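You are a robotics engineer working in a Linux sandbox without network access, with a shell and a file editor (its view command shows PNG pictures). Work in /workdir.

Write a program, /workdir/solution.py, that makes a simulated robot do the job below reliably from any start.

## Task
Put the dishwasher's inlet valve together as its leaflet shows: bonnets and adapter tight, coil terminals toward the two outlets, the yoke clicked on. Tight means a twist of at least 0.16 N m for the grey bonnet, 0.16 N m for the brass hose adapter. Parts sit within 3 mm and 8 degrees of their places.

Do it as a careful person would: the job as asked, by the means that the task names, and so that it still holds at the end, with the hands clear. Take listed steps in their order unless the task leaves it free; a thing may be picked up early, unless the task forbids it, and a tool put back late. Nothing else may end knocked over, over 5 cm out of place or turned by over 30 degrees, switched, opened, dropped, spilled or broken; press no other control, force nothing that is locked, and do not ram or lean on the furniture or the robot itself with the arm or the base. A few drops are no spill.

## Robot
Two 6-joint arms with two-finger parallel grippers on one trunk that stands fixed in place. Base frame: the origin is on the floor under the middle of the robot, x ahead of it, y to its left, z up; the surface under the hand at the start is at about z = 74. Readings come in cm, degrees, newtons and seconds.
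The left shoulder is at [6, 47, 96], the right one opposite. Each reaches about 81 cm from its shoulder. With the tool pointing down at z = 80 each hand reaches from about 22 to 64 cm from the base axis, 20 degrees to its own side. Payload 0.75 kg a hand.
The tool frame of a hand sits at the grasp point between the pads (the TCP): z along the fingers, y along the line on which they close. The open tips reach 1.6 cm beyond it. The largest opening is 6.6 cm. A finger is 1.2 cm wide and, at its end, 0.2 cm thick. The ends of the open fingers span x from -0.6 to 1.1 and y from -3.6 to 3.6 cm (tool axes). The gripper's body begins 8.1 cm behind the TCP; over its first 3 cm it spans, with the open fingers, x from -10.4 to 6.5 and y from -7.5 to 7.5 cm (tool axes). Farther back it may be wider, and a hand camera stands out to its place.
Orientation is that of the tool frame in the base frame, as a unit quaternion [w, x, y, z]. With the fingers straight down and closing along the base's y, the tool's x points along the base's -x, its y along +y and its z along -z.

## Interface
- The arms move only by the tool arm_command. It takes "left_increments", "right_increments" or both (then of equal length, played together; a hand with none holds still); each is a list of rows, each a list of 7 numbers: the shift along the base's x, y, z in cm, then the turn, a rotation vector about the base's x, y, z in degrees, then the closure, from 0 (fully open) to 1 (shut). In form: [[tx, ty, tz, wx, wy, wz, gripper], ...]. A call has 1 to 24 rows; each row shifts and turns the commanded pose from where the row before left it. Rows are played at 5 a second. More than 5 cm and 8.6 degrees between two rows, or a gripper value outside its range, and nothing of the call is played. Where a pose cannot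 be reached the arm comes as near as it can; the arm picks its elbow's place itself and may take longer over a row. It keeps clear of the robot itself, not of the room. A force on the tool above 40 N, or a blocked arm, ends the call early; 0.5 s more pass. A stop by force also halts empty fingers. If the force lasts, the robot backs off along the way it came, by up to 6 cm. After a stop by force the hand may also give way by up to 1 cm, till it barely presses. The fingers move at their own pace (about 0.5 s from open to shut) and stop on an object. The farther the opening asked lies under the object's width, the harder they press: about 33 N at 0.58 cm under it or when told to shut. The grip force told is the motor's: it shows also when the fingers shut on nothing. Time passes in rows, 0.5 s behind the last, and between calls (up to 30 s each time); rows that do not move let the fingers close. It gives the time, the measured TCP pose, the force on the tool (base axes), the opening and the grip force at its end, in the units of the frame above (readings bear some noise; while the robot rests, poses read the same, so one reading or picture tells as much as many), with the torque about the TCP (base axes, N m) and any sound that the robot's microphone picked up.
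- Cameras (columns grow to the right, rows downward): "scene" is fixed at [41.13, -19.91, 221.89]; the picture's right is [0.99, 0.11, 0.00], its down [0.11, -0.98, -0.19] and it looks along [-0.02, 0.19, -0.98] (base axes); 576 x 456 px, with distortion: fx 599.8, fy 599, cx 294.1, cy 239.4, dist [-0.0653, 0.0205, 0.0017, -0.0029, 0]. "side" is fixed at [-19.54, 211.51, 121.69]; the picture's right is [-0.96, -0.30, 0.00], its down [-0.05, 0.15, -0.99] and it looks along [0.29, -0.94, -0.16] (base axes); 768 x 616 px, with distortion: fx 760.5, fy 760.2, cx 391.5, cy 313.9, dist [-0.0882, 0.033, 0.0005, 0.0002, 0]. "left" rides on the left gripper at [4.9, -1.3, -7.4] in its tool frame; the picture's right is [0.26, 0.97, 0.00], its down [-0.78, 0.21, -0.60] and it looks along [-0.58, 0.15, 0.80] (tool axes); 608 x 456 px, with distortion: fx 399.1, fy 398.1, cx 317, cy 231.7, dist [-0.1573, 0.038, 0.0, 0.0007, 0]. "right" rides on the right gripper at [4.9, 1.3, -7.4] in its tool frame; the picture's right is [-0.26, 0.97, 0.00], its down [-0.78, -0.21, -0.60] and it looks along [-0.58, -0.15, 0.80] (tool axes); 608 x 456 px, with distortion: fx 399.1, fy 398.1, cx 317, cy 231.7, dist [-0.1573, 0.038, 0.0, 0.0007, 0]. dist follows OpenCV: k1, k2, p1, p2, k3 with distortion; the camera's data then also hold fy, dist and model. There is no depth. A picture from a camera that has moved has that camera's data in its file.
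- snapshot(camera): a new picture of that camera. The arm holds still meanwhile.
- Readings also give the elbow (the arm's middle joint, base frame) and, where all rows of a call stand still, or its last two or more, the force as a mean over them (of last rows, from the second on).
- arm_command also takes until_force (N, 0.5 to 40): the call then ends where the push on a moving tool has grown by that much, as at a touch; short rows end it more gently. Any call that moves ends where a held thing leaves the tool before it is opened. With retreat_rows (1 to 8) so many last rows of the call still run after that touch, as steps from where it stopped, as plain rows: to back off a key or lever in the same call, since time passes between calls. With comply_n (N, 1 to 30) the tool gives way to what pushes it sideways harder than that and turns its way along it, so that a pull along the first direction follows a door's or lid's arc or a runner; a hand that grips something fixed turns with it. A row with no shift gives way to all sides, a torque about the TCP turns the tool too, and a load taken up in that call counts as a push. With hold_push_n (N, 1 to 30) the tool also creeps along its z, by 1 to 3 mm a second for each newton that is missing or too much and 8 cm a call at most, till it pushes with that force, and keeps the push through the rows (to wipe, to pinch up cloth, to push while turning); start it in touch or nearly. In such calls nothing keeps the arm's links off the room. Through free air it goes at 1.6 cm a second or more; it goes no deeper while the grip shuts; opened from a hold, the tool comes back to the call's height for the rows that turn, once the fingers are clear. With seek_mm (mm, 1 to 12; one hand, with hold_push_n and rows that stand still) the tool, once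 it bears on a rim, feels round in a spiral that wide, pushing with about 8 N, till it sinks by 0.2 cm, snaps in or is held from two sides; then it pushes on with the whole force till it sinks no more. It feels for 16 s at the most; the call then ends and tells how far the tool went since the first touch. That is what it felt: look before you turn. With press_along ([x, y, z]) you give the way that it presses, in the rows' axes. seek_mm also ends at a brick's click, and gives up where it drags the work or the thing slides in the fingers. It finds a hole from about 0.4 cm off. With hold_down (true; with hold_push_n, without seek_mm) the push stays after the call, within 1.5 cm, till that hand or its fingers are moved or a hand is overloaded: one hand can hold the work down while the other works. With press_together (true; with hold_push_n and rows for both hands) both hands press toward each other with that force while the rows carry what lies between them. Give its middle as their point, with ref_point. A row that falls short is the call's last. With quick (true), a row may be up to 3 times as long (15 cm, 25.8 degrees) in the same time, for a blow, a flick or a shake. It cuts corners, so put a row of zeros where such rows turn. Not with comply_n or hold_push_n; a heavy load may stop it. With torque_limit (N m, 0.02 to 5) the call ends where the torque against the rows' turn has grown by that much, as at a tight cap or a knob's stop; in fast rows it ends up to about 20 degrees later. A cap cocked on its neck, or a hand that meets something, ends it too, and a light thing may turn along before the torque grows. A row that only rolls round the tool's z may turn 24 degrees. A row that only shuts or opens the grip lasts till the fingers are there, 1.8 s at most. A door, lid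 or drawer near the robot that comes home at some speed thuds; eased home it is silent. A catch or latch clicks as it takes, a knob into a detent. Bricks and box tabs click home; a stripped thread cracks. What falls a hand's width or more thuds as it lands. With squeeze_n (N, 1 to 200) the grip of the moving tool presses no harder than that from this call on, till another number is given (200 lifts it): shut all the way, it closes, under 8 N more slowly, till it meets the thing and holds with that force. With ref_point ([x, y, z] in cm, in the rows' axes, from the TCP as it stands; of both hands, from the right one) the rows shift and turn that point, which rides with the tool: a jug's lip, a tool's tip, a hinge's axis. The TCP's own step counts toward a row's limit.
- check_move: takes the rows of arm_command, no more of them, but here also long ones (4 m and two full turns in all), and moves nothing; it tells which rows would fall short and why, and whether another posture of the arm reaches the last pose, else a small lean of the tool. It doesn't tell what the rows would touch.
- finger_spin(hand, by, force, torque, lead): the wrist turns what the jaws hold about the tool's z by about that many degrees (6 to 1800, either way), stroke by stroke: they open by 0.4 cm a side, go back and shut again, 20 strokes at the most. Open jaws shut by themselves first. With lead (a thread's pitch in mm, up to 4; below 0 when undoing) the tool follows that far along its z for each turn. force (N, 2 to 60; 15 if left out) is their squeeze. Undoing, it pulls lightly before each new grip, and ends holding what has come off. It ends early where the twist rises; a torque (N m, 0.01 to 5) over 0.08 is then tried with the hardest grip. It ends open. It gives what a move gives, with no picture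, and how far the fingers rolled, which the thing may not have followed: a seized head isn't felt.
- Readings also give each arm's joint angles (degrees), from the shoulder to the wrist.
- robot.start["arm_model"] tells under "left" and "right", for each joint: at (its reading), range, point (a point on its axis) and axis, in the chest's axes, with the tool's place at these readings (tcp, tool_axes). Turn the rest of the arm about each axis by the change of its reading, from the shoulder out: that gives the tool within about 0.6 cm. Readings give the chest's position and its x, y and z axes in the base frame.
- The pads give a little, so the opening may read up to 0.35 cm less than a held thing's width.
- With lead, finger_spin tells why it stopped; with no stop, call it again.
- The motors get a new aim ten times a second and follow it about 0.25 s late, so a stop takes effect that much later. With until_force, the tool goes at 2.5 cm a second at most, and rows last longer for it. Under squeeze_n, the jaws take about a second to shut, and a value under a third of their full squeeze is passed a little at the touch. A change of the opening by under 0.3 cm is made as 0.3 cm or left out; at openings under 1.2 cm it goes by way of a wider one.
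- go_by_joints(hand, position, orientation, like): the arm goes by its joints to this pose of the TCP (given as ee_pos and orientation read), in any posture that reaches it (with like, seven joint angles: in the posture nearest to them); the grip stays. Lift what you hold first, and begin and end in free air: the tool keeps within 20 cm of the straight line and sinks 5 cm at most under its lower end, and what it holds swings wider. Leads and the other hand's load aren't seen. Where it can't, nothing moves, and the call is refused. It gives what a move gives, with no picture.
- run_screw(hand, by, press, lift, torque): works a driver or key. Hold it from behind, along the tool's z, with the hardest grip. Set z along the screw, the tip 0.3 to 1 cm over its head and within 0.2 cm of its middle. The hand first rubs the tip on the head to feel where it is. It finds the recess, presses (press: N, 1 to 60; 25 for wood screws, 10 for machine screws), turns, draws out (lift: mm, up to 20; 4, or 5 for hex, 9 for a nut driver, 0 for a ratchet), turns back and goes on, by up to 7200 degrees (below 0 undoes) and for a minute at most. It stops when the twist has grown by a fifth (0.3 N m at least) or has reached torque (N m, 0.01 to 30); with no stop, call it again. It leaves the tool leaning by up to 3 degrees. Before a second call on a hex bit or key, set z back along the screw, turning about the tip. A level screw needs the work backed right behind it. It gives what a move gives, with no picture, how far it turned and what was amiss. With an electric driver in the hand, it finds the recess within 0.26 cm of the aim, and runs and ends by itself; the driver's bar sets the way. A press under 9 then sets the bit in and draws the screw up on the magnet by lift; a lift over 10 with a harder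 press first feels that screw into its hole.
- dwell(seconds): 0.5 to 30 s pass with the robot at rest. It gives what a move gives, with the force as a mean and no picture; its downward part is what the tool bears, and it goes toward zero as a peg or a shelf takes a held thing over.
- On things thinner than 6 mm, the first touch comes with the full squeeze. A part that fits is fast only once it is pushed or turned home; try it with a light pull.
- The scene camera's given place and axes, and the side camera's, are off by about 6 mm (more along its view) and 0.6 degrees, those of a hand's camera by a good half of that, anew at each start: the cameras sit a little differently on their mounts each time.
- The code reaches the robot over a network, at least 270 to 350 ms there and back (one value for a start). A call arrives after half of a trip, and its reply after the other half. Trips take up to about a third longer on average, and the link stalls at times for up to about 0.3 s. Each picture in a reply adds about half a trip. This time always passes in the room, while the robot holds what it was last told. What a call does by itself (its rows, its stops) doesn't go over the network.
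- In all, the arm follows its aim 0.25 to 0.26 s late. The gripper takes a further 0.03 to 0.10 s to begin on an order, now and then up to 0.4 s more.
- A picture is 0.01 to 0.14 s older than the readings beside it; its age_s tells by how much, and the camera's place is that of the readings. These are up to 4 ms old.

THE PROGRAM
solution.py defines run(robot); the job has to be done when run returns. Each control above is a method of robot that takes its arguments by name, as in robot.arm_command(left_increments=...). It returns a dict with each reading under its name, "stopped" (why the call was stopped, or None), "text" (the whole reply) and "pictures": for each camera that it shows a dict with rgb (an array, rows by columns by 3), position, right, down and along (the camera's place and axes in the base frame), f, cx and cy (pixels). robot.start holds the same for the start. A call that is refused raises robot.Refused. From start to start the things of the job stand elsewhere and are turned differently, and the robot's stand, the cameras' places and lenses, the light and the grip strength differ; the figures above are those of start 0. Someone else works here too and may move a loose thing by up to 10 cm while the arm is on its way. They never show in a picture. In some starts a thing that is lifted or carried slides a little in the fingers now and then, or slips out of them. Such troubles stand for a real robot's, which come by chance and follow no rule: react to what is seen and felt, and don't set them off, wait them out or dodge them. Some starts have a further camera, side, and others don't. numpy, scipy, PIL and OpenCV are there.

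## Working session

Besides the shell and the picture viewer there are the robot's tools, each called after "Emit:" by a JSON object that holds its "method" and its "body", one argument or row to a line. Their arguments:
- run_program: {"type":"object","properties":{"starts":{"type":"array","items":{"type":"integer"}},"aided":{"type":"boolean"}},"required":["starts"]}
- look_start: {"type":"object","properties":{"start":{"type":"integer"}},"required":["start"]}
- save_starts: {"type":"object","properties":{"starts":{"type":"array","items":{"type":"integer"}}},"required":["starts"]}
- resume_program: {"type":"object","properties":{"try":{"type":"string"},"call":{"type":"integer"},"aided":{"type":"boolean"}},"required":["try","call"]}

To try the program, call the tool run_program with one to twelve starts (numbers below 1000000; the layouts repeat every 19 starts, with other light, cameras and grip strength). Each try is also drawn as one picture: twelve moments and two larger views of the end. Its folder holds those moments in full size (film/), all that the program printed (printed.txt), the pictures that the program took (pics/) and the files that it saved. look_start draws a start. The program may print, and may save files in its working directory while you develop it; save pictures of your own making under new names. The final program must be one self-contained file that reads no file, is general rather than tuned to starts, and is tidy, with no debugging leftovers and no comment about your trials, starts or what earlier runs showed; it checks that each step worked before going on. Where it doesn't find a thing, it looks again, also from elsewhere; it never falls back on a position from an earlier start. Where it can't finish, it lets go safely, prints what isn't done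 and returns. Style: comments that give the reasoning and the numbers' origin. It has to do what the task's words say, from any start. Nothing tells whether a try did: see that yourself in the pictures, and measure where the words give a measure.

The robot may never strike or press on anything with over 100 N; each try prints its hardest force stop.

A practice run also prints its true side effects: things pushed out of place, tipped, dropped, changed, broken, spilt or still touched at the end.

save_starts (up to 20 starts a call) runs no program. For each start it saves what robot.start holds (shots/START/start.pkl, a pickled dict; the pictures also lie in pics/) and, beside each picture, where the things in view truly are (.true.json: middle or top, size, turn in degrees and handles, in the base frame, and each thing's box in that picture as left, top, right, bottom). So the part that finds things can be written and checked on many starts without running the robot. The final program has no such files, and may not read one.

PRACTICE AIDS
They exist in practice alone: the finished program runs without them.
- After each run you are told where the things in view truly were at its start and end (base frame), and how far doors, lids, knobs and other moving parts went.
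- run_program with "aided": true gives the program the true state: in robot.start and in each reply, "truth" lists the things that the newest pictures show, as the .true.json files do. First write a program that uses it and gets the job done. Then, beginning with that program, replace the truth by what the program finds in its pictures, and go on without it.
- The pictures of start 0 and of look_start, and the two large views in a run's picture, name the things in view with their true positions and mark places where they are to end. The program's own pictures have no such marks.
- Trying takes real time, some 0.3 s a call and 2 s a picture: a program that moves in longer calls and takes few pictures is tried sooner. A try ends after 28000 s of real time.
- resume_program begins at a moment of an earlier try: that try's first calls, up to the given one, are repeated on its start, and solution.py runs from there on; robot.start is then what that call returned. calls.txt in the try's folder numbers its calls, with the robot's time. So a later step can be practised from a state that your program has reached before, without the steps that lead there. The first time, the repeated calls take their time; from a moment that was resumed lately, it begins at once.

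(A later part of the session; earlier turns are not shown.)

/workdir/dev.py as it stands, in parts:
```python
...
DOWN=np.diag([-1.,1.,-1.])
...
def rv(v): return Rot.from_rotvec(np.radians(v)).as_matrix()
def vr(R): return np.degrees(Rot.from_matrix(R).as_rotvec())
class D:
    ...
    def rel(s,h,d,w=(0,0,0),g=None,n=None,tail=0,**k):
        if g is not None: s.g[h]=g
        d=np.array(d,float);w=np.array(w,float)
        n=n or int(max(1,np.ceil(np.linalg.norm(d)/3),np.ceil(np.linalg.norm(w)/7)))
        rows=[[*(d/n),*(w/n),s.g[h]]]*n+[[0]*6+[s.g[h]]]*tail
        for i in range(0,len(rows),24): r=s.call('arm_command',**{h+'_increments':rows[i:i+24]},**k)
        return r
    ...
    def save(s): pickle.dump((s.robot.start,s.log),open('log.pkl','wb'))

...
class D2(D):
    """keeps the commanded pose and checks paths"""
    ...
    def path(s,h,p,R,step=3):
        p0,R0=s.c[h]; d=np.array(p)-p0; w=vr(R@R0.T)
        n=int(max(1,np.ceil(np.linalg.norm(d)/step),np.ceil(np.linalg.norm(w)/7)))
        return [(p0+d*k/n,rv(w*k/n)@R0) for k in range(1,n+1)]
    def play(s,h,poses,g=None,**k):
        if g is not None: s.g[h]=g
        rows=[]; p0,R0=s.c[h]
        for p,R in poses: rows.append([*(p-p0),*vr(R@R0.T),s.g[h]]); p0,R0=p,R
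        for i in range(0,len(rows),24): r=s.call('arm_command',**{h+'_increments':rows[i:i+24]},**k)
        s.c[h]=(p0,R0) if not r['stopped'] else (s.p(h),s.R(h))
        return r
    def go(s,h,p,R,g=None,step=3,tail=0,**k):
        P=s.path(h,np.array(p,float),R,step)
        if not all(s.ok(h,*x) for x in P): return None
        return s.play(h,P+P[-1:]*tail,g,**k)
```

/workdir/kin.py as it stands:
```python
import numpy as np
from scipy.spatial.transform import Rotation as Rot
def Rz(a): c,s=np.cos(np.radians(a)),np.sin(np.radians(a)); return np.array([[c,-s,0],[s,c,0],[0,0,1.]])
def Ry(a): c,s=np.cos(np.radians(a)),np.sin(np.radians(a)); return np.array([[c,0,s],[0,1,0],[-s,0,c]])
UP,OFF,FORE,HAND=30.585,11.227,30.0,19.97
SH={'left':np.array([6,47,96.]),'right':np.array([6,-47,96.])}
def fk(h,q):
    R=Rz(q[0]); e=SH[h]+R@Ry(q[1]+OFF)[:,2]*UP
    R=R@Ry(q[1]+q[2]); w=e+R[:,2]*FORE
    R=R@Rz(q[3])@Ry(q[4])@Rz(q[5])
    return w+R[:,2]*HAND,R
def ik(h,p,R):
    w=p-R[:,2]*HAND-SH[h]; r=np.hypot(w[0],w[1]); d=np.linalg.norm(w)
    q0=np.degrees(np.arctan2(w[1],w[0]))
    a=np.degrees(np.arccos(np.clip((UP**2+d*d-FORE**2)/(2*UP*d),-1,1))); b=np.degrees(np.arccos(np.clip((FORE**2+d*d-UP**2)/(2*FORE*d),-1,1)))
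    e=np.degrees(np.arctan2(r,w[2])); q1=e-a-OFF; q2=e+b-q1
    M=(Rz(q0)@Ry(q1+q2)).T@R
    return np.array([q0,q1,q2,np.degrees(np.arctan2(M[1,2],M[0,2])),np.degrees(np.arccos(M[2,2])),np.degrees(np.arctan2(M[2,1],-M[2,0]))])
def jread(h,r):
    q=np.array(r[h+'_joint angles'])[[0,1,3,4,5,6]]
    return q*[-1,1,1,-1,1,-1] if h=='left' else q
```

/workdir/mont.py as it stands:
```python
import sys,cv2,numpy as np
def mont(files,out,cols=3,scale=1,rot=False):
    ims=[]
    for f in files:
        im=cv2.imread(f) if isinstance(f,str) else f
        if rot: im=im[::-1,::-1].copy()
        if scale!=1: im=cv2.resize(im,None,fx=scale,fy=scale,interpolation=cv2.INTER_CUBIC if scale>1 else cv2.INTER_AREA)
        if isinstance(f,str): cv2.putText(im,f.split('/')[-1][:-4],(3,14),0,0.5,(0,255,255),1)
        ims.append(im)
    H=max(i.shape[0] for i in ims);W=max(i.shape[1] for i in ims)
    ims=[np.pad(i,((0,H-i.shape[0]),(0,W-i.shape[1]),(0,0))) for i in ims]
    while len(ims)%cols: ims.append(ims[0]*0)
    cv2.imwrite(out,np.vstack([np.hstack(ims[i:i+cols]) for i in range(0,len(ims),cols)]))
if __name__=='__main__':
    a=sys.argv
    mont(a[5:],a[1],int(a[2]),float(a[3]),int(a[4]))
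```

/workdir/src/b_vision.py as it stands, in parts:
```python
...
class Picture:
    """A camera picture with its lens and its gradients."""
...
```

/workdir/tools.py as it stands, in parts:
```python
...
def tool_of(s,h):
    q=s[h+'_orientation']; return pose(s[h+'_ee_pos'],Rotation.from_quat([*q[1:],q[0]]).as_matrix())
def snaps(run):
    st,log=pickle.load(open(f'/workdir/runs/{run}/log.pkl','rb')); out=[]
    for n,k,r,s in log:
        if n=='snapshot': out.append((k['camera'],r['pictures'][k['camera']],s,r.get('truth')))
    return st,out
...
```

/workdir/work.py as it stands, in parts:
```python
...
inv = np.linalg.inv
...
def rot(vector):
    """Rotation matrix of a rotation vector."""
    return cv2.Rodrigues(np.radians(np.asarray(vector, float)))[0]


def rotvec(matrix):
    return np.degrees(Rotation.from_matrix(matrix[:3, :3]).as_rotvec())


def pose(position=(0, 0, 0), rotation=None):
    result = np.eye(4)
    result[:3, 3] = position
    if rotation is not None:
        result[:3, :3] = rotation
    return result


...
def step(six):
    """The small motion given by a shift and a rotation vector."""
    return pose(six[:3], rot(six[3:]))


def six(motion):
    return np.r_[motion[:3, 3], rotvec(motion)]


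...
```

```bash
cd /workdir
cat > /tmp/a.py <<'E'
import sys; sys.path.insert(0,'/workdir')
from tools import *; import kin; from kin import ik,jread,Rz,Ry,SH
from scipy.optimize import least_squares
C=pickle.load(open('calib.pkl','rb'))
def fk(h,q,L):
    R=Rz(q[0]); e=SH[h]+R@Ry(q[1]+11.227)[:,2]*(30.585+L[0])+R[:,1]*L[3]+R[:,0]*L[4]
    R=R@Ry(q[1]+q[2]); w=e+R[:,2]*(30+L[1])
    R=R@Rz(q[3])@Ry(q[4])@Rz(q[5])
    return w+R[:,2]*(19.97+L[2]),R
for run,h in (('005_start17','right'),('005_start17','left'),('005_start16','right')):
    D=[c for c in C if c[0]==run and c[1]==h]
    Q=[];M=[]
    for _,_,s,given,pl,B in D:
        T=tool_of(s,h); q=ik(h,T[:3,3],T[:3,:3]); Q.append(q); M.append((B@inv(pl),inv(T)@given))
    he0=M[0][1]; print(np.array([six(inv(he0)@m[1]) for m in M]).std(0).round(3))
    for name,use in (('base',[1,1,1,0,0,0,0]),('links',[1,1,1,1,0,0,0]),('tool',[1,1,1,0,1,0,0]),('gain',[1,1,1,0,0,1,0]),('tilt',[1,1,1,0,0,0,1])):
        def res(x,full=False):
            x=x.reshape(7,6)*np.array(use)[:,None]; out=[]
            for q,(Ct,he) in zip(Q,M):
                p,R=fk(h,q+x[0]+x[5]*(q-np.mean(Q,0))/100,x[3]); Tp=step(x[2]*[1,1,1,0,0,1]+x[6]*[0,0,0,1,1,0])@pose(p,R)@step(x[4])
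                out.append(six(inv(Tp)@Ct@inv(he@step(x[1]))))
            out=np.array(out)
            if full: return out
            return np.r_[(out/[.05,.05,.05,.15,.15,.15]).ravel(),x[0]/5,x[1]/[.3,.3,.3,.35,.35,.35],x[2]/[2,2,2,1,1,.4],x[3:].ravel()]
        o=least_squares(res,np.zeros(42),loss='soft_l1'); x=o.x.reshape(7,6)
        print(run,h,len(D),name,'rms',np.sqrt((res(o.x,True)**2).mean(0)).round(3).tolist(),x[3:].sum(0),x[2,:3])
E
python3 /tmp/a.py
```

```text
[0.04 0.03 0.04 0.12 0.15 0.2 ]
005_start17 right 29 base rms [0.065, 0.071, 0.053, 0.074, 0.127, 0.074] [-3.05  1.32  4.67 -0.59 -0.39  0.38] [ 0.88 -0.52  0.14]
005_start17 right 29 links rms [0.055, 0.043, 0.07, 0.065, 0.106, 0.08] [-3.11  0.47  8.18 -1.1  -0.57  0.24] [ 0.62 -0.19  0.16]
005_start17 right 29 tool rms [0.065, 0.071, 0.053, 0.074, 0.127, 0.074] [-3.7  -5.32  6.75  3.56  1.9   2.45] [ 0.88 -0.52  0.14]
005_start17 right 29 gain rms [0.062, 0.07, 0.053, 0.081, 0.118, 0.064] [-1.78  1.75  3.79 -0.83 -0.82  0.97] [ 0.84 -0.56  0.22]
005_start17 right 29 tilt rms [0.013, 0.017, 0.015, 0.041, 0.036, 0.03] [-0.74  0.09  2.7   2.04  3.54  0.53] [-0.68 -0.2   0.2 ]
[0.06 0.05 0.04 0.11 0.11 0.22]
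005_start17 left 29 base rms [0.017, 0.023, 0.028, 0.042, 0.075, 0.048] [-18.01  -7.67 -15.47  -6.67  -1.41   9.48] [ 0.06 -0.4  -0.  ]
005_start17 left 29 links rms [0.017, 0.02, 0.03, 0.041, 0.072, 0.049] [ 0.97 -2.55 -3.24  2.53  2.27  2.24] [-0.02 -0.37 -0.01]
005_start17 left 29 tool rms [0.017, 0.023, 0.028, 0.042, 0.075, 0.048] [ 4.09 -3.41 -9.25  3.63  2.62  0.54] [ 0.06 -0.4  -0.01]
005_start17 left 29 gain rms [0.017, 0.023, 0.026, 0.038, 0.061, 0.039] [-0.1   1.49 10.76  1.65 15.72 10.72] [ 0.1  -0.44  0.  ]
005_start17 left 29 tilt rms [0.017, 0.015, 0.016, 0.035, 0.042, 0.036] [ 6.4   1.46 -3.01  0.94 -2.61 -0.2 ] [-0.63 -0.09 -0.13]
[0.04 0.04 0.03 0.07 0.13 0.17]
005_start16 right 17 base rms [0.036, 0.032, 0.025, 0.049, 0.081, 0.024] [ 9.6   3.07 -0.14  3.8  -1.8   1.3 ] [ 0.23 -0.09  0.2 ]
005_start16 right 17 links rms [0.022, 0.029, 0.027, 0.037, 0.071, 0.029] [ 3.43 -6.06 10.66  3.98 -0.55  2.59] [ 0.27 -0.52  0.26]
005_start16 right 17 tool rms [0.036, 0.032, 0.025, 0.049, 0.083, 0.023] [  0.32 -11.68  -5.59   5.96   3.33   5.82] [ 0.22 -0.1   0.21]
005_start16 right 17 gain rms [0.036, 0.033, 0.025, 0.047, 0.066, 0.021] [ 2.65  2.54  0.11  6.59 -2.22  2.17] [ 0.21 -0.14  0.24]
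005_start16 right 17 tilt rms [0.01, 0.011, 0.016, 0.03, 0.029, 0.019] [-3.7   1.88  2.34  0.83  2.98  3.63] [1.18 0.02 0.21]
```

```bash
cd /workdir; cat > /tmp/a.py <<'E'
import sys; sys.path.insert(0,'/workdir')
from tools import *; from kin import ik,jread
for run in ('005_start17','005_start16'):
  st,log=pickle.load(open(f'runs/{run}/log.pkl','rb'))
  for h in ('left','right'):
    T=tool_of(st,h); L=[]; he=[]; last=None
    for n,k,r,s in log:
        if n=='snapshot':
            if k['camera']==h: he.append(inv(tool_of(s,h))@Picture(r['pictures'][h]).given)
            continue
        if h+'_increments' not in k: continue
        for x in k[h+'_increments']:
            qp=ik(h,T[:3,3],T[:3,:3]); T=pose(T[:3,3]+x[:3],rot(x[3:6])@T[:3,:3])
        qc=ik(h,T[:3,3],T[:3,:3]); M=tool_of(r,h); L.append(np.r_[qc-ik(h,M[:3,3],M[:3,:3]),qc-qp])
    L=np.array(L); m=np.median([six(inv(he[0])@x) for x in he],0); H=he[0]@step(m); print(run,h,'mount',np.round(six(H),3).tolist())
    if run[-1]=='7' and h=='left': print(L[:24])
    for sg in (1,-1): print(sg,np.array([[np.median(L[L[:,6+j]*sg>.05,j]),np.subtract(*np.percentile(L[L[:,6+j]*sg>.05,j],[75,25]))] for j in range(6)]).T.round(2).tolist())
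E
python3 /tmp/a.py
```

```text
005_start17 left mount [4.854, -1.263, -7.375, -31.13, -23.961, 72.494]
[[  0.2   -0.52   0.22  -0.02  -0.27   0.21   1.51  -2.03   6.2   -0.03  -4.54   1.46]
 [  0.03  -0.42   0.04   0.14  -0.18  -0.13   0.     0.     0.     0.     0.     0.  ]
 [  0.01  -0.41   0.05   0.05  -0.12  -0.12   0.     0.     0.     0.     0.     0.  ]
 [ -0.    -0.33  -0.09   0.2    0.12  -0.17   0.     0.     0.     0.     0.     0.  ]
 [  0.04  -0.19  -0.39  -0.06   0.34  -0.28   0.     0.     0.     0.     0.     0.  ]
 [ -0.62   1.18   0.74  -4.05  -1.97   3.8    1.95   0.97   2.8  -19.57   2.05  26.05]
 [ -1.16   0.99  -0.16   4.56  -2.87  -4.77  -1.66   1.32  -2.72  13.07   0.2   -8.3 ]
 [ -0.06   1.13  -1.21  -1.     0.04   0.52  -0.01   0.34  -1.29  -1.03   1.52  -6.03]
 [ -0.68   0.32  -0.22   1.62  -1.3   -0.5   -0.15   1.6   -2.35   1.37   1.64   6.19]
 [  0.    -0.72  -0.63  -0.89  -0.     0.11  -0.99  -0.46  -0.2    0.78   0.51  -8.07]
 [ -0.28   0.78  -0.41   1.26  -0.22  -0.37   0.25  -0.01   0.35   0.83   0.04   6.43]
 [  0.11   0.09  -0.32   0.02  -0.01  -0.17   0.52  -1.35   4.44  -8.11  -5.68   2.77]
 [ -0.86  -3.55   7.07   1.57  -6.02  -0.57  -0.64   1.87  -3.68   2.49   1.94   5.91]
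 [ -0.5   -2.92   4.05   1.44  -4.28  -1.66   0.56  -7.29  12.75  -0.15 -10.16  -1.34]
 [ -0.65  -2.4    3.43   2.36  -4.35  -2.03  -1.05  -0.11   1.73   2.38  -2.98   2.77]
 [ -0.34  -2.56   3.67   1.3   -4.85  -1.3   -0.18  -1.     0.49   0.29  -0.9    5.94]
 [ -0.46  -0.13   1.59   1.3   -1.78  -1.65   0.75   0.04   0.36  -1.89  -0.29  -5.2 ]
 [ -0.47  -0.3   -0.29   0.11   0.4   -1.21  -1.58  -0.11   0.72   2.47  -0.07  -9.48]
 [ -0.75  -0.28   1.19   1.06  -3.48  -0.89   2.03   0.88  -1.9   -1.74   3.44   9.06]
 [ -0.74  -3.32   6.33   1.02  -5.67   0.57  -0.86   8.28 -15.68   2.21  10.83   2.34]
 [ -0.68  -3.26   4.41   0.19  -5.12   0.21  -0.48  -1.62   3.16   0.05  -3.77   5.25]
 [ -0.42  -0.91   1.78   0.94  -2.87  -1.     0.33   0.6   -0.28  -1.25   0.51  -5.96]
 [ -1.11  -1.06   1.88   4.45  -2.07  -5.01  -3.01  -3.18   5.82  10.06  -3.28  -7.53]
 [ -0.23   0.98  -1.78  -1.11   0.38   0.27  -0.49   0.51  -0.57   0.16   0.14  -7.24]]
1 [[-0.44, 0.84, 0.52, 1.53, -0.3, -0.37], [0.57, 1.33, 2.05, 1.67, 3.25, 1.1]]
-1 [[-0.65, -0.83, -0.19, -0.32, -1.71, -0.6], [0.6, 1.36, 2.11, 2.05, 3.38, 1.85]]
005_start17 right mount [4.858, 1.282, -7.347, -25.637, -33.351, 100.84]
1 [[0.1, 0.16, 0.56, -0.34, -0.13, 0.71], [0.64, 1.14, 1.36, 1.88, 1.84, 1.52]]
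-1 [[-0.03, -0.93, -1.29, -1.32, -1.08, -0.04], [0.31, 0.74, 1.39, 2.48, 1.94, 1.75]]
005_start16 left mount [4.879, -1.316, -7.38, -31.161, -23.884, 72.438]
1 [[0.13, 0.85, 0.07, 0.99, -0.24, 0.18], [0.93, 0.42, 1.15, 2.03, 1.28, 1.92]]
-1 [[0.18, -0.06, -1.19, -0.4, -1.05, 0.05], [0.61, 0.85, 0.93, 1.89, 2.19, 1.65]]
005_start16 right mount [4.865, 1.286, -7.318, -25.707, -33.309, 100.795]
1 [[0.18, -0.48, 1.02, 0.15, -2.44, 0.88], [0.41, 1.11, 2.41, 1.97, 2.25, 0.58]]
-1 [[-0.14, -1.74, 1.29, -1.45, -0.88, -0.12], [0.48, 0.93, 2.0, 2.59, 2.6, 2.68]]
```

```bash
cd /workdir; cat > /tmp/a.py <<'E'
import sys; sys.path.insert(0,'/workdir')
from tools import *; from kin import ik,jread
run='005_start17'
st,log=pickle.load(open(f'runs/{run}/log.pkl','rb'))
h='left'; T=tool_of(st,h); P=T; he=step(np.array([4.854, -1.263, -7.375, -31.13, -23.961, 72.494])); t0=0
for n,k,r,s in log[:48]:
    if n=='snapshot':
        S=Picture(r['pictures'][h]).given@inv(he); print('      creep',S[:3,3]-P[:3,3],rotvec(S@inv(P))); continue
    if h+'_increments' not in k: t0=r['t'];continue
    A=P.copy()
    for x in k[h+'_increments']:
        T=pose(T[:3,3]+x[:3],rot(x[3:6])@T[:3,:3]); A=pose(A[:3,3]+x[:3],rot(x[3:6])@A[:3,:3])
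    P=tool_of(r,h); print(len(k[h+'_increments']),round(r['t']-t0,1),'cum',T[:3,3]-P[:3,3],rotvec(T@inv(P)),'re',A[:3,3]-P[:3,3],rotvec(A@inv(P)),r[h+'_force'],[l for l in r['text'].split('\n') if not l.startswith(('left','right','chest','t:'))]); t0=r['t']
E
python3 /tmp/a.py | cut -c1-190
```

```text
4 1.6 cum [0.14 0.08 0.32] [-0.46 -0.34  0.  ] re [0.14 0.08 0.32] [-0.46 -0.34  0.  ] [6.2, -8.1, -0.5] []
3 1.6 cum [ 0.1  -0.01  0.33] [-0.34 -0.46  0.11] re [-0.04 -0.09  0.01] [ 0.11 -0.12  0.11] [5.3, -7.0, -0.6] []
      creep [0.01 0.   0.02] [ 0.05  0.02 -0.  ]
3 2.1 cum [ 0.05 -0.02  0.32] [-0.34 -0.34  0.11] re [-0.05 -0.01 -0.01] [0.   0.11 0.  ] [6.5, -8.3, 0.2] []
      creep [0.02 0.03 0.02] [-0.05 -0.05 -0.05]
3 2.1 cum [0.07 0.02 0.32] [-0.11 -0.34  0.11] re [0.02 0.04 0.  ] [ 0.23 -0.   -0.  ] [5.5, -7.4, -0.8] []
      creep [0.02 0.01 0.02] [-0.02 -0.04 -0.04]
3 2.3 cum [ 0.07 -0.06  0.36] [-0.23 -0.11  0.34] re [ 0.   -0.08  0.04] [-0.11  0.23  0.23] [4.0, -5.9, -1.6] []
      creep [ 0.04  0.01 -0.01] [-0.01  0.04  0.07]
10 3.3 cum [-0.05  0.12 -1.04] [ 0.74 -0.52  0.84] re [-0.12  0.18 -1.4 ] [ 1.02 -0.81  0.69] [0.1, -1.2, 3.2] []
      creep [ 0.01 -0.    0.03] [-0.31  0.18  0.23]
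5 2.3 cum [ 0.25 -0.51 -0.44] [ 0.17 -2.07  0.66] re [ 0.3  -0.63  0.6 ] [-0.05 -1.15 -0.15] [-4.1, 6.0, 0.9] []
      creep [ 0.07  0.02 -0.01] [ 0.09 -0.34 -0.28]
15 4.2 cum [ 0.06 -0.62 -0.26] [-0.49  0.56 -0.13] re [-0.19 -0.11  0.18] [-2.6   0.18  0.28] [-4.1, 7.5, 0.0] []
      creep [ 0.03 -0.01  0.04] [-0.07  0.05  0.24]
13 3.9 cum [ 0.21 -0.43 -0.24] [ 0.07 -1.96 -0.52] re [0.16 0.19 0.02] [-0.49 -2.46 -0.58] [-7.0, 8.8, -0.2] []
      creep [ 0.04  0.03 -0.01] [-0.01  0.04 -0.27]
13 3.9 cum [-0.1  -0.44  1.01] [-1.59  0.15  0.09] re [-0.32 -0.01  1.25] [-3.56  0.15  0.59] [1.8, -1.7, -3.3] []
      creep [0.04 0.01 0.02] [-0.04 -0.01  0.08]
11 3.5 cum [ 0.26 -0.09 -0.45] [ 0.74 -0.98 -0.22] re [ 0.37  0.35 -1.46] [ 1.16 -2.51 -0.47] [-3.5, 5.8, 0.3] []
      creep [ 0.01  0.11 -0.14] [ 0.41  0.28 -0.53]
9 3.2 cum [ 0.2  -0.09  0.11] [-0.19 -0.08  0.24] re [-0.06  0.    0.56] [-1.43  0.06  0.24] [4.4, -7.3, -1.6] []
      creep [0.06 0.03 0.01] [-0.12  0.08  0.05]
19 5.1 cum [-0.12 -0.29 -0.17] [-1.   -2.85 -0.78] re [-0.32 -0.2  -0.28] [-0.91 -3.07 -1.  ] [-10.0, 12.3, -2.2] []
      creep [0.06 0.04 0.01] [ 0.06 -0.07 -0.1 ]
2 1.7 cum [-0.05  0.05  0.66] [-1.79 -3.    0.5 ] re [0.06 0.34 0.83] [-0.92 -0.04  0.98] [7.6, -9.6, 0.1] []
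      creep [-0.08  0.13 -0.1 ] [-0.16  0.05  0.01]
7 2.6 cum [-0.15 -0.29  0.81] [-2.57 -2.8  -1.05] re [-0.1  -0.34  0.15] [ 0.69 -1.55 -0.6 ] [5.5, -8.5, -1.1] []
      creep [0.02 0.06 0.01] [ 0.07 -0.01 -0.13]
6 2.5 cum [-0.37 -0.27  0.79] [-3.25 -1.8  -1.6 ] re [-0.22  0.02 -0.02] [ 0.15 -1.15  0.3 ] [4.5, -9.4, -1.4] []
      creep [0.05 0.04 0.02] [ 0.02 -0.05 -0.26]
18 4.9 cum [-0.06  0.08 -0.65] [ 0.32 -1.28  0.7 ] re [ 0.31  0.36 -1.44] [-2.89  1.18  0.82] [1.5, -2.2, 1.6] []
      creep [ 0.01  0.05 -0.01] [0.01 0.01 0.07]
11 3.5 cum [-0.28 -0.25  0.41] [-0.57 -0.17  0.74] re [-0.22 -0.33  1.06] [-1.52 -0.14 -0.41] [3.9, -7.5, -2.4] []
      creep [ 0.04  0.03 -0.01] [0.04 0.03 0.08]
14 4.1 cum [ 0.25 -0.29 -0.31] [-0.25 -2.42  0.79] re [ 0.53 -0.04 -0.72] [-0.05 -3.03  0.08] [-5.9, 5.1, 0.2] []
      creep [ 0.01 -0.02  0.02] [-0.06  0.08 -0.12]
5 2.4 cum [-0.21 -0.35 -0.12] [-1.12 -2.63 -0.36] re [-0.46 -0.05  0.19] [ 0.19 -0.44 -0.52] [-11.1, 10.0, -1.8] []
      creep [0.09 0.05 0.03] [ 0.08  0.11 -0.15]
7 2.7 cum [-0.34 -0.42  0.97] [-2.72 -2.91 -0.49] re [-0.14 -0.07  1.09] [-0.34 -1.4   0.09] [9.6, -9.7, -1.0] []
      creep [-0.    0.05 -0.  ] [ 0.02  0.01 -0.24]
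11 3.5 cum [ 0.17 -0.25 -0.14] [-0.5  -1.98  0.95] re [ 0.52  0.17 -1.11] [-2.08  1.62  1.72] [-7.8, 8.5, -0.4] []
      creep [-0.01  0.04  0.01] [-0.08  0.13  0.09]
6 2.5 cum [-0.12 -0.19  0.43] [-1.52 -2.94  0.26] re [-0.29  0.06  0.57] [-0.14 -1.17  0.07] [4.1, -7.6, -2.1] []
      creep [0.01 0.08 0.02] [-0.1  -0.17 -0.21]
20 5.3 cum [-0.17 -0.78 -0.05] [-0.58  0.64  0.26] re [-0.05 -0.58 -0.47] [-3.08 -0.65 -1.5 ] [-2.1, 8.5, 0.7] []
      creep [ 0.04 -0.02  0.04] [-0.13 -0.03  0.28]
```

```bash
cd /workdir; cat > solution.py <<'E'
import sys; sys.path.insert(0,'/workdir')
from dev import *
def run(robot):
    d=D2(robot); rng=np.random.default_rng(2); h='left'
    def err(p,R): return np.r_[(d.p(h)-p)*10,vr(d.R(h)@R.T)]
    def q(): return ik(h,d.p(h),d.R(h))
    try:
        d.go('right',[35,-36,100],DOWN)
        for t in range(7):
            while True:
                c=np.array([rng.uniform(28,45),rng.uniform(0,14),84]); hd=np.degrees(np.arctan2(*(c-SH[h])[1::-1]))
                R=rv([0,0,hd])@rv([rng.uniform(-8,8),-rng.choice([0,0,25]),0])@rv([0,0,rng.uniform(-90,90)])@DOWN
                if d.go(h,c+[0,0,3],R): break
            qt=ik(h,c,R); print('target',qt)
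            d.go(h,c,R,step=1); print(' go',err(c,R),qt-q())
            d.go(h,c,R,tail=3); print(' wait',err(c,R),qt-q())
            qc=qt.copy(); B=np.array([.9,1.8,1.4,.9,.7,.9])
            if t%2:
                s=np.sign(ik(h,c-[0,0,1],R)-qt); s[[0,3,5]]=1
                for it in range(4):
                    d.play(h,[fk(h,qc-B*s*f) for f in (1,1,.5,.2,0,0,0)]); print(' A',err(c,R),qc-q()); qc+=qt-q()
            else:
                for it in range(4):
                    d.play(h,[fk(h,qc+B*f*.7) for f in (1,-.9,.8,-.7,.6,-.5,.4,-.3,.2,-.1,0)]); print(' C',err(c,R),qc-q()); qc+=qt-q()
            p0=d.p(h);R0=d.R(h); pc,Rc=d.c[h]
            for k in range(1,4):
                d.go(h,pc-[0,0,.5*k],Rc,step=.2); print(' down',err(p0-[0,0,.5*k],R0),ik(h,*d.c[h])-q())
    finally: d.save()
E
```

```text
(no output)
```

Emit:
{"method": "run_program", "body": {
  "starts": [0]
}}

```text
start 0: the program ran to its end; ended at 149 s after 71 calls; force stops 0; side effects: none; picture: runs/006_start0/film.png
truly, at the start (base frame, cm): inlet valve body middle [40.6, 12.3, 76.5], turned -89.0 degrees; red diaphragm middle [31.3, 17.3, 74.8], turned 175.0 degrees; steel plunger middle [28.5, 31.7, 76.0], turned 86.0 degrees; blue coil middle [35.7, -5.3, 75.5], turned -98.0 degrees; red diaphragm middle [24.3, 15.8, 74.8], turned 96.0 degrees; steel plunger middle [29.3, -5.3, 76.0], turned 122.0 degrees; orange coil middle [44.0, 23.2, 75.5], turned -178.0 degrees; green flow restrictor middle [50.4, 14.1, 74.6], turned -44.0 degrees; yellow strainer middle [53.4, 3.7, 75.0], turned 19.0 degrees; grey bonnet middle [55.0, 20.3, 75.7], turned -84.0 degrees; grey bonnet middle [50.5, 29.5, 75.7], turned 150.0 degrees; black yoke middle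 [44.6, -14.8, 75.0], turned -29.0 degrees; brass hose adapter middle [28.1, 4.6, 75.9], turned 35.0 degrees; plunger block middle [37.5, 28.8, 74.8], turned -95.0 degrees; brown starter box inner wall middle [36.1, -26.8, 74.1], turned to 0.0 degrees (shut 90.0, open 0.0); brown starter box wall top middle [36.1, -29.3, 74.1], turned to -0.0 degrees (shut 90.0, open 0.0)
truly, at the end (base frame, cm): inlet valve body middle [40.6, 12.3, 76.5], turned -89.0 degrees; red diaphragm middle [31.3, 17.3, 74.8], turned 175.0 degrees; steel plunger middle [28.5, 31.7, 76.0], turned 86.0 degrees; blue coil middle [35.7, -5.3, 75.5], turned -98.0 degrees; red diaphragm middle [24.3, 15.8, 74.8], turned 96.0 degrees; steel plunger middle [29.3, -5.3, 76.0], turned 122.0 degrees; orange coil middle [44.0, 23.2, 75.5], turned -178.0 degrees; green flow restrictor middle [50.4, 14.1, 74.6], turned -44.0 degrees; yellow strainer middle [53.4, 3.7, 75.0], turned 19.0 degrees; grey bonnet middle [55.0, 20.3, 75.7], turned -84.0 degrees; grey bonnet middle [50.5, 29.5, 75.7], turned 150.0 degrees; black yoke middle [44.6, -14.8, 75.0], turned -29.0 degrees; brass hose adapter middle [28.1, 4.6, 75.9], turned 35.0 degrees; brown starter box front wall middle [36.1, -31.9, 74.1], turned to -0.0 degrees (shut 90.0, open 0.0); brown starter box middle [36.1, -41.3, 74.1], turned -180.0 degrees; brown starter box wall top middle [36.1, -29.3, 74.1], turned to -0.0 degrees (shut 90.0, open 0.0)
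truly, parts that move: brown starter box inner wall turns from 90 (shut) to 0 (open) degrees: 0 at the start, 0 to 0 on the way, 0 at the end; brown starter box wall top turns from 90 (shut) to 0 (open) degrees: -0 at the start, -0 to -0 on the way, -0 at the end; brown starter box front wall turns from 90 (shut) to 0 (open) degrees: -0 at the start, -0 to -0 on the way, -0 at the end
down [-0.3   1.6  -0.5   0.28  0.19 -0.22] [ 0.05  0.45 -0.71 -0.    0.61  0.11]
 down [ 0.    1.3  -0.3   0.27  0.09 -0.34] [ 0.07  0.45 -0.67 -0.1   0.65  0.07]
target [-56.22  42.38  67.49  -2.62  70.19 -68.6 ]
 go [ 2.62  3.18 -0.8   0.26 -0.69  0.29] [-0.16  0.33 -0.76 -0.76  0.61  0.37]
 wait [ 2.42  3.08 -1.6   0.26 -0.69  0.29] [-0.13  0.27 -0.82 -0.76  0.73  0.39]
 C [ -0.68   5.78 -10.4    1.34  -0.11   0.26] [ 0.03 -0.5  -1.17 -0.88  0.63  0.58]
 C [-0.78  0.28 -2.8   0.26  0.23 -0.07] [ 0.06 -0.83 -1.13 -0.83  0.57  0.53]
 C [-0.48 -0.32 -0.6  -0.05 -0.04 -0.06] [ 0.13 -0.82 -1.25 -0.83  0.76  0.53]
 C [-0.28 -0.02  0.5   0.06 -0.03 -0.06] [ 0.17 -0.78 -1.23 -0.89  0.66  0.54]
 down [ 1.3  -2.    5.   -0.53 -0.41  0.01] [ 0.19 -0.44 -0.86 -0.95  0.62  0.61]
 down [ 2.1  -3.1   8.9  -1.07 -0.7   0.03] [ 0.17  0.   -0.91 -0.88  0.84  0.57]
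 down [ 2.4  -3.4  11.3  -1.18 -0.71  0.14] [ 0.14  0.17 -0.74 -0.84  0.61  0.66]
target [-52.86  48.05  57.02   7.01  75.33   0.99]
 go [-1.45 -0.54 -1.3  -0.68  0.34 -0.27] [-0.09  0.36 -0.88  0.67  0.92 -0.44]
 wait [-1.45 -0.34 -1.8  -0.52  0.39 -0.27] [-0.08  0.23 -0.74  0.62  0.75 -0.43]
 A [-1.55 -1.14 -1.8  -0.65  0.42  0.24] [-0.06  0.11 -0.5   0.73  0.65  0.06]
 A [-0.35  1.56 -1.8   0.18  0.26  0.02] [-0.17  0.09 -0.81  0.83  0.7  -0.04]
 A [-0.25 -0.64  0.2   0.08 -0.2  -0.16] [-0.03  0.07 -0.76  0.62  0.71 -0.01]
 A [ 0.15 -0.24  0.4  -0.23 -0.03 -0.11] [-0.07  0.22 -0.95  0.73  0.98 -0.16]
 down [ 0.1   0.2   2.1  -0.15 -0.05 -0.06] [-0.11  0.51 -1.1   0.78  1.   -0.29]
 down [ 0.1   0.    1.6  -0.15 -0.04 -0.16] [-0.1   0.44 -1.06  0.79  1.04 -0.38]
 down [ 0.1   0.2   1.1  -0.15 -0.04 -0.16] [-0.11  0.43 -1.15  0.78  1.14 -0.39]
target [-50.87  35.57  84.33 -12.33  35.9  -58.21]
 go [ 3.16  3.29 -1.5   0.38 -0.49  0.84] [-0.16  0.04 -0.34 -1.33  0.5   1.4 ]
 wait [ 2.96  3.69 -2.3   0.36 -0.38  0.82] [-0.21  0.   -0.45 -1.1   0.56  1.18]
 C [ -0.74   4.79 -11.6    0.98   0.42   0.79] [-0.05 -0.78 -0.76 -0.8   0.67  1.14]
 C [-0.84  2.49 -4.3   0.68  0.28 -0.14] [-0.1  -1.07 -0.94 -1.07  0.42  1.12]
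 C [ 0.06 -0.41 -0.3   0.05 -0.17 -0.2 ] [-0.05 -1.14 -0.88 -1.19  0.49  1.01]
 C [-0.44 -1.41  1.3  -0.37  0.1   0.19] [ 0.01 -1.06 -0.84 -0.86  0.61  1.08]
 down [ 1.1  -1.3   6.   -0.44 -0.29  0.04] [-0.   -0.59 -0.58 -0.88  0.4   1.17]
 down [ 2.6  -1.6  11.5  -0.61 -0.82 -0.08] [-0.03 -0.08 -0.44 -1.33  0.23  1.31]
 down [ 3.6  -2.4  12.8  -0.82 -0.94  0.05] [-0.05 -0.07 -0.25 -1.33  0.29  1.42]
```

```bash
cd /workdir; cat runs/006_start0/printed.txt
```

```text
target [-60.29  37.51  76.66   5.5   66.11 -22.25]
 go [ 2.43  2.21  1.2  -0.52  0.08  0.13] [-0.5   0.5  -0.65  0.34  0.61 -0.45]
 wait [ 2.23  2.31  0.8  -0.52  0.08  0.13] [-0.48  0.51 -0.74  0.33  0.69 -0.43]
 C [-0.57  4.31 -6.3   0.5   0.55  0.29] [-0.28 -0.26 -0.83  0.24  0.39 -0.06]
 C [-1.07  0.41 -3.5   0.11  0.1  -0.25] [-0.21 -0.47 -1.18  0.26  0.82 -0.21]
 C [ 0.33  0.21 -1.5   0.17 -0.05 -0.14] [-0.2  -0.67 -1.13  0.11  0.85 -0.28]
 C [-0.67  0.11  0.    0.1   0.1  -0.1 ] [-0.16 -0.68 -1.12  0.16  0.71 -0.37]
 down [ 1.1  -1.6   4.7  -0.48 -0.32  0.08] [-0.16 -0.29 -0.85  0.13  0.63 -0.28]
 down [ 2.2  -3.4   9.5  -1.11 -0.69 -0.06] [-0.16  0.18 -0.74  0.1   0.77 -0.4 ]
 down [ 2.4  -3.7  11.8  -1.25 -0.76 -0.06] [-0.17  0.41 -0.68  0.12  0.65 -0.44]
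target [-49.7   50.51  52.33  -7.28  77.57  44.62]
 go [ 0.64  0.69 -0.4  -0.25  1.22  0.18] [-0.48 -0.59  0.95  1.08 -1.03 -0.41]
 wait [ 0.54  0.79 -0.9  -0.25  1.22  0.18] [-0.48 -0.58  0.84  1.09 -0.92 -0.42]
 A [-2.16  0.69 -3.9  -0.09  1.38  0.08] [-0.27 -0.53  0.15  1.12 -0.5  -0.38]
 A [ 0.34 -1.11 -0.6  -0.29 -0.24  0.07] [-0.23 -0.49 -0.04  1.14  0.05 -0.33]
 A [-0.06 -0.81  3.3  -0.13 -0.08  0.06] [-0.18 -0.3   0.22  1.15 -0.25 -0.19]
 A [ 0.94  1.49 -0.7   0.03  0.07 -0.12] [-0.36 -0.27  0.04  1.19 -0.2  -0.5 ]
 down [ 0.3 -0.3  0.8  0.   0.   0. ] [-0.36 -0.34  0.33  1.19 -0.42 -0.49]
 down [ 0.    0.3  -0.1   0.17  0.    0.15] [-0.34 -0.33  0.14  1.08 -0.35 -0.31]
 down [ 0.8  -0.5   0.5  -0.07 -0.07  0.17] [-0.39 -0.38  0.35  1.19 -0.28 -0.39]
target [-47.19  27.01  99.9  -13.51  28.93 -17.51]
 go [ 1.94  3.18  1.4  -0.43 -0.1   0.78] [-0.42  0.46 -0.64  0.36  0.59  0.04]
 wait [ 1.54  3.38  0.5  -0.43 -0.1   0.78] [-0.4   0.42 -0.79  0.43  0.77 -0.02]
 C [-2.96  4.18 -8.    0.26  0.75  0.24] [-0.2  -0.38 -1.04  0.99  0.65 -0.76]
 C [ 0.44  2.38 -3.2   0.39 -0.15 -0.05] [-0.31 -0.56 -1.38  0.55  1.   -0.71]
 C [-1.26 -1.12 -0.4  -0.01  0.4   0.03] [-0.21 -0.7  -1.17  0.85  0.65 -0.68]
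 C [ 0.54 -0.82  2.6  -0.12 -0.29  0.03] [-0.12 -0.46 -1.07  0.5   0.64 -0.33]
 down [ 1.9  -2.    6.1  -0.57 -0.47  0.13] [-0.12  0.03 -0.75  0.46  0.6  -0.15]
 down [ 2.7  -2.8   9.2  -0.98 -0.76  0.13] [-0.15  0.34 -0.77  0.72  0.77 -0.42]
 down [ 3.   -3.3   9.1  -0.96 -0.78  0.02] [-0.15  0.23 -0.6   0.77  0.7  -0.56]
target [-55.67  33.5   84.17   8.39  62.99 -39.91]
 go [ 2.13  2.85  1.1  -0.39 -0.25  0.1 ] [-0.41  0.57 -0.79 -0.04  0.71 -0.2 ]
 wait [ 1.93  2.95  0.6  -0.39 -0.25  0.1 ] [-0.39  0.56 -0.87 -0.05  0.81 -0.17]
 A [-1.37 -0.35  0.2  -0.41 -0.47 -0.16] [ 0.22  0.47 -0.82 -0.25  0.93  0.31]
 A [-0.37  0.35 -0.3  -0.13 -0.07  0.23] [ 0.23  0.6  -1.12 -0.26  1.21  0.59]
 A [ 0.43 -0.25  0.6  -0.07  0.17 -0.11] [ 0.13  0.57 -0.92 -0.05  1.04  0.26]
 A [ 0.53 -0.75  0.5   0.    0.02  0.24] [ 0.13  0.43 -0.55 -0.01  0.77  0.44]
 down [-0.3   1.   -0.1   0.15  0.21  0.02] [ 0.05  0.45 -0.61  0.1   0.58  0.31]
 down [-0.3   1.6  -0.5   0.28  0.19 -0.22] [ 0.05  0.45 -0.71 -0.    0.61  0.11]
 down [ 0.    1.3  -0.3   0.27  0.09 -0.34] [ 0.07  0.45 -0.67 -0.1   0.65  0.07]
target [-56.22  42.38  67.49  -2.62  70.19 -68.6 ]
 go [ 2.62  3.18 -0.8   0.26 -0.69  0.29] [-0.16  0.33 -0.76 -0.76  0.61  0.37]
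 wait [ 2.42  3.08 -1.6   0.26 -0.69  0.29] [-0.13  0.27 -0.82 -0.76  0.73  0.39]
 C [ -0.68   5.78 -10.4    1.34  -0.11   0.26] [ 0.03 -0.5  -1.17 -0.88  0.63  0.58]
 C [-0.78  0.28 -2.8   0.26  0.23 -0.07] [ 0.06 -0.83 -1.13 -0.83  0.57  0.53]
 C [-0.48 -0.32 -0.6  -0.05 -0.04 -0.06] [ 0.13 -0.82 -1.25 -0.83  0.76  0.53]
 C [-0.28 -0.02  0.5   0.06 -0.03 -0.06] [ 0.17 -0.78 -1.23 -0.89  0.66  0.54]
 down [ 1.3  -2.    5.   -0.53 -0.41  0.01] [ 0.19 -0.44 -0.86 -0.95  0.62  0.61]
 down [ 2.1  -3.1   8.9  -1.07 -0.7   0.03] [ 0.17  0.   -0.91 -0.88  0.84  0.57]
 down [ 2.4  -3.4  11.3  -1.18 -0.71  0.14] [ 0.14  0.17 -0.74 -0.84  0.61  0.66]
target [-52.86  48.05  57.02   7.01  75.33   0.99]
 go [-1.45 -0.54 -1.3  -0.68  0.34 -0.27] [-0.09  0.36 -0.88  0.67  0.92 -0.44]
 wait [-1.45 -0.34 -1.8  -0.52  0.39 -0.27] [-0.08  0.23 -0.74  0.62  0.75 -0.43]
 A [-1.55 -1.14 -1.8  -0.65  0.42  0.24] [-0.06  0.11 -0.5   0.73  0.65  0.06]
 A [-0.35  1.56 -1.8   0.18  0.26  0.02] [-0.17  0.09 -0.81  0.83  0.7  -0.04]
 A [-0.25 -0.64  0.2   0.08 -0.2  -0.16] [-0.03  0.07 -0.76  0.62  0.71 -0.01]
 A [ 0.15 -0.24  0.4  -0.23 -0.03 -0.11] [-0.07  0.22 -0.95  0.73  0.98 -0.16]
 down [ 0.1   0.2   2.1  -0.15 -0.05 -0.06] [-0.11  0.51 -1.1   0.78  1.   -0.29]
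 down [ 0.1   0.    1.6  -0.15 -0.04 -0.16] [-0.1   0.44 -1.06  0.79  1.04 -0.38]
 down [ 0.1   0.2   1.1  -0.15 -0.04 -0.16] [-0.11  0.43 -1.15  0.78  1.14 -0.39]
target [-50.87  35.57  84.33 -12.33  35.9  -58.21]
 go [ 3.16  3.29 -1.5   0.38 -0.49  0.84] [-0.16  0.04 -0.34 -1.33  0.5   1.4 ]
 wait [ 2.96  3.69 -2.3   0.36 -0.38  0.82] [-0.21  0.   -0.45 -1.1   0.56  1.18]
 C [ -0.74   4.79 -11.6    0.98   0.42   0.79] [-0.05 -0.78 -0.76 -0.8   0.67  1.14]
 C [-0.84  2.49 -4.3   0.68  0.28 -0.14] [-0.1  -1.07 -0.94 -1.07  0.42  1.12]
 C [ 0.06 -0.41 -0.3   0.05 -0.17 -0.2 ] [-0.05 -1.14 -0.88 -1.19  0.49  1.01]
 C [-0.44 -1.41  1.3  -0.37  0.1   0.19] [ 0.01 -1.06 -0.84 -0.86  0.61  1.08]
 down [ 1.1  -1.3   6.   -0.44 -0.29  0.04] [-0.   -0.59 -0.58 -0.88  0.4   1.17]
 down [ 2.6  -1.6  11.5  -0.61 -0.82 -0.08] [-0.03 -0.08 -0.44 -1.33  0.23  1.31]
 down [ 3.6  -2.4  12.8  -0.82 -0.94  0.05] [-0.05 -0.07 -0.25 -1.33  0.29  1.42]
```

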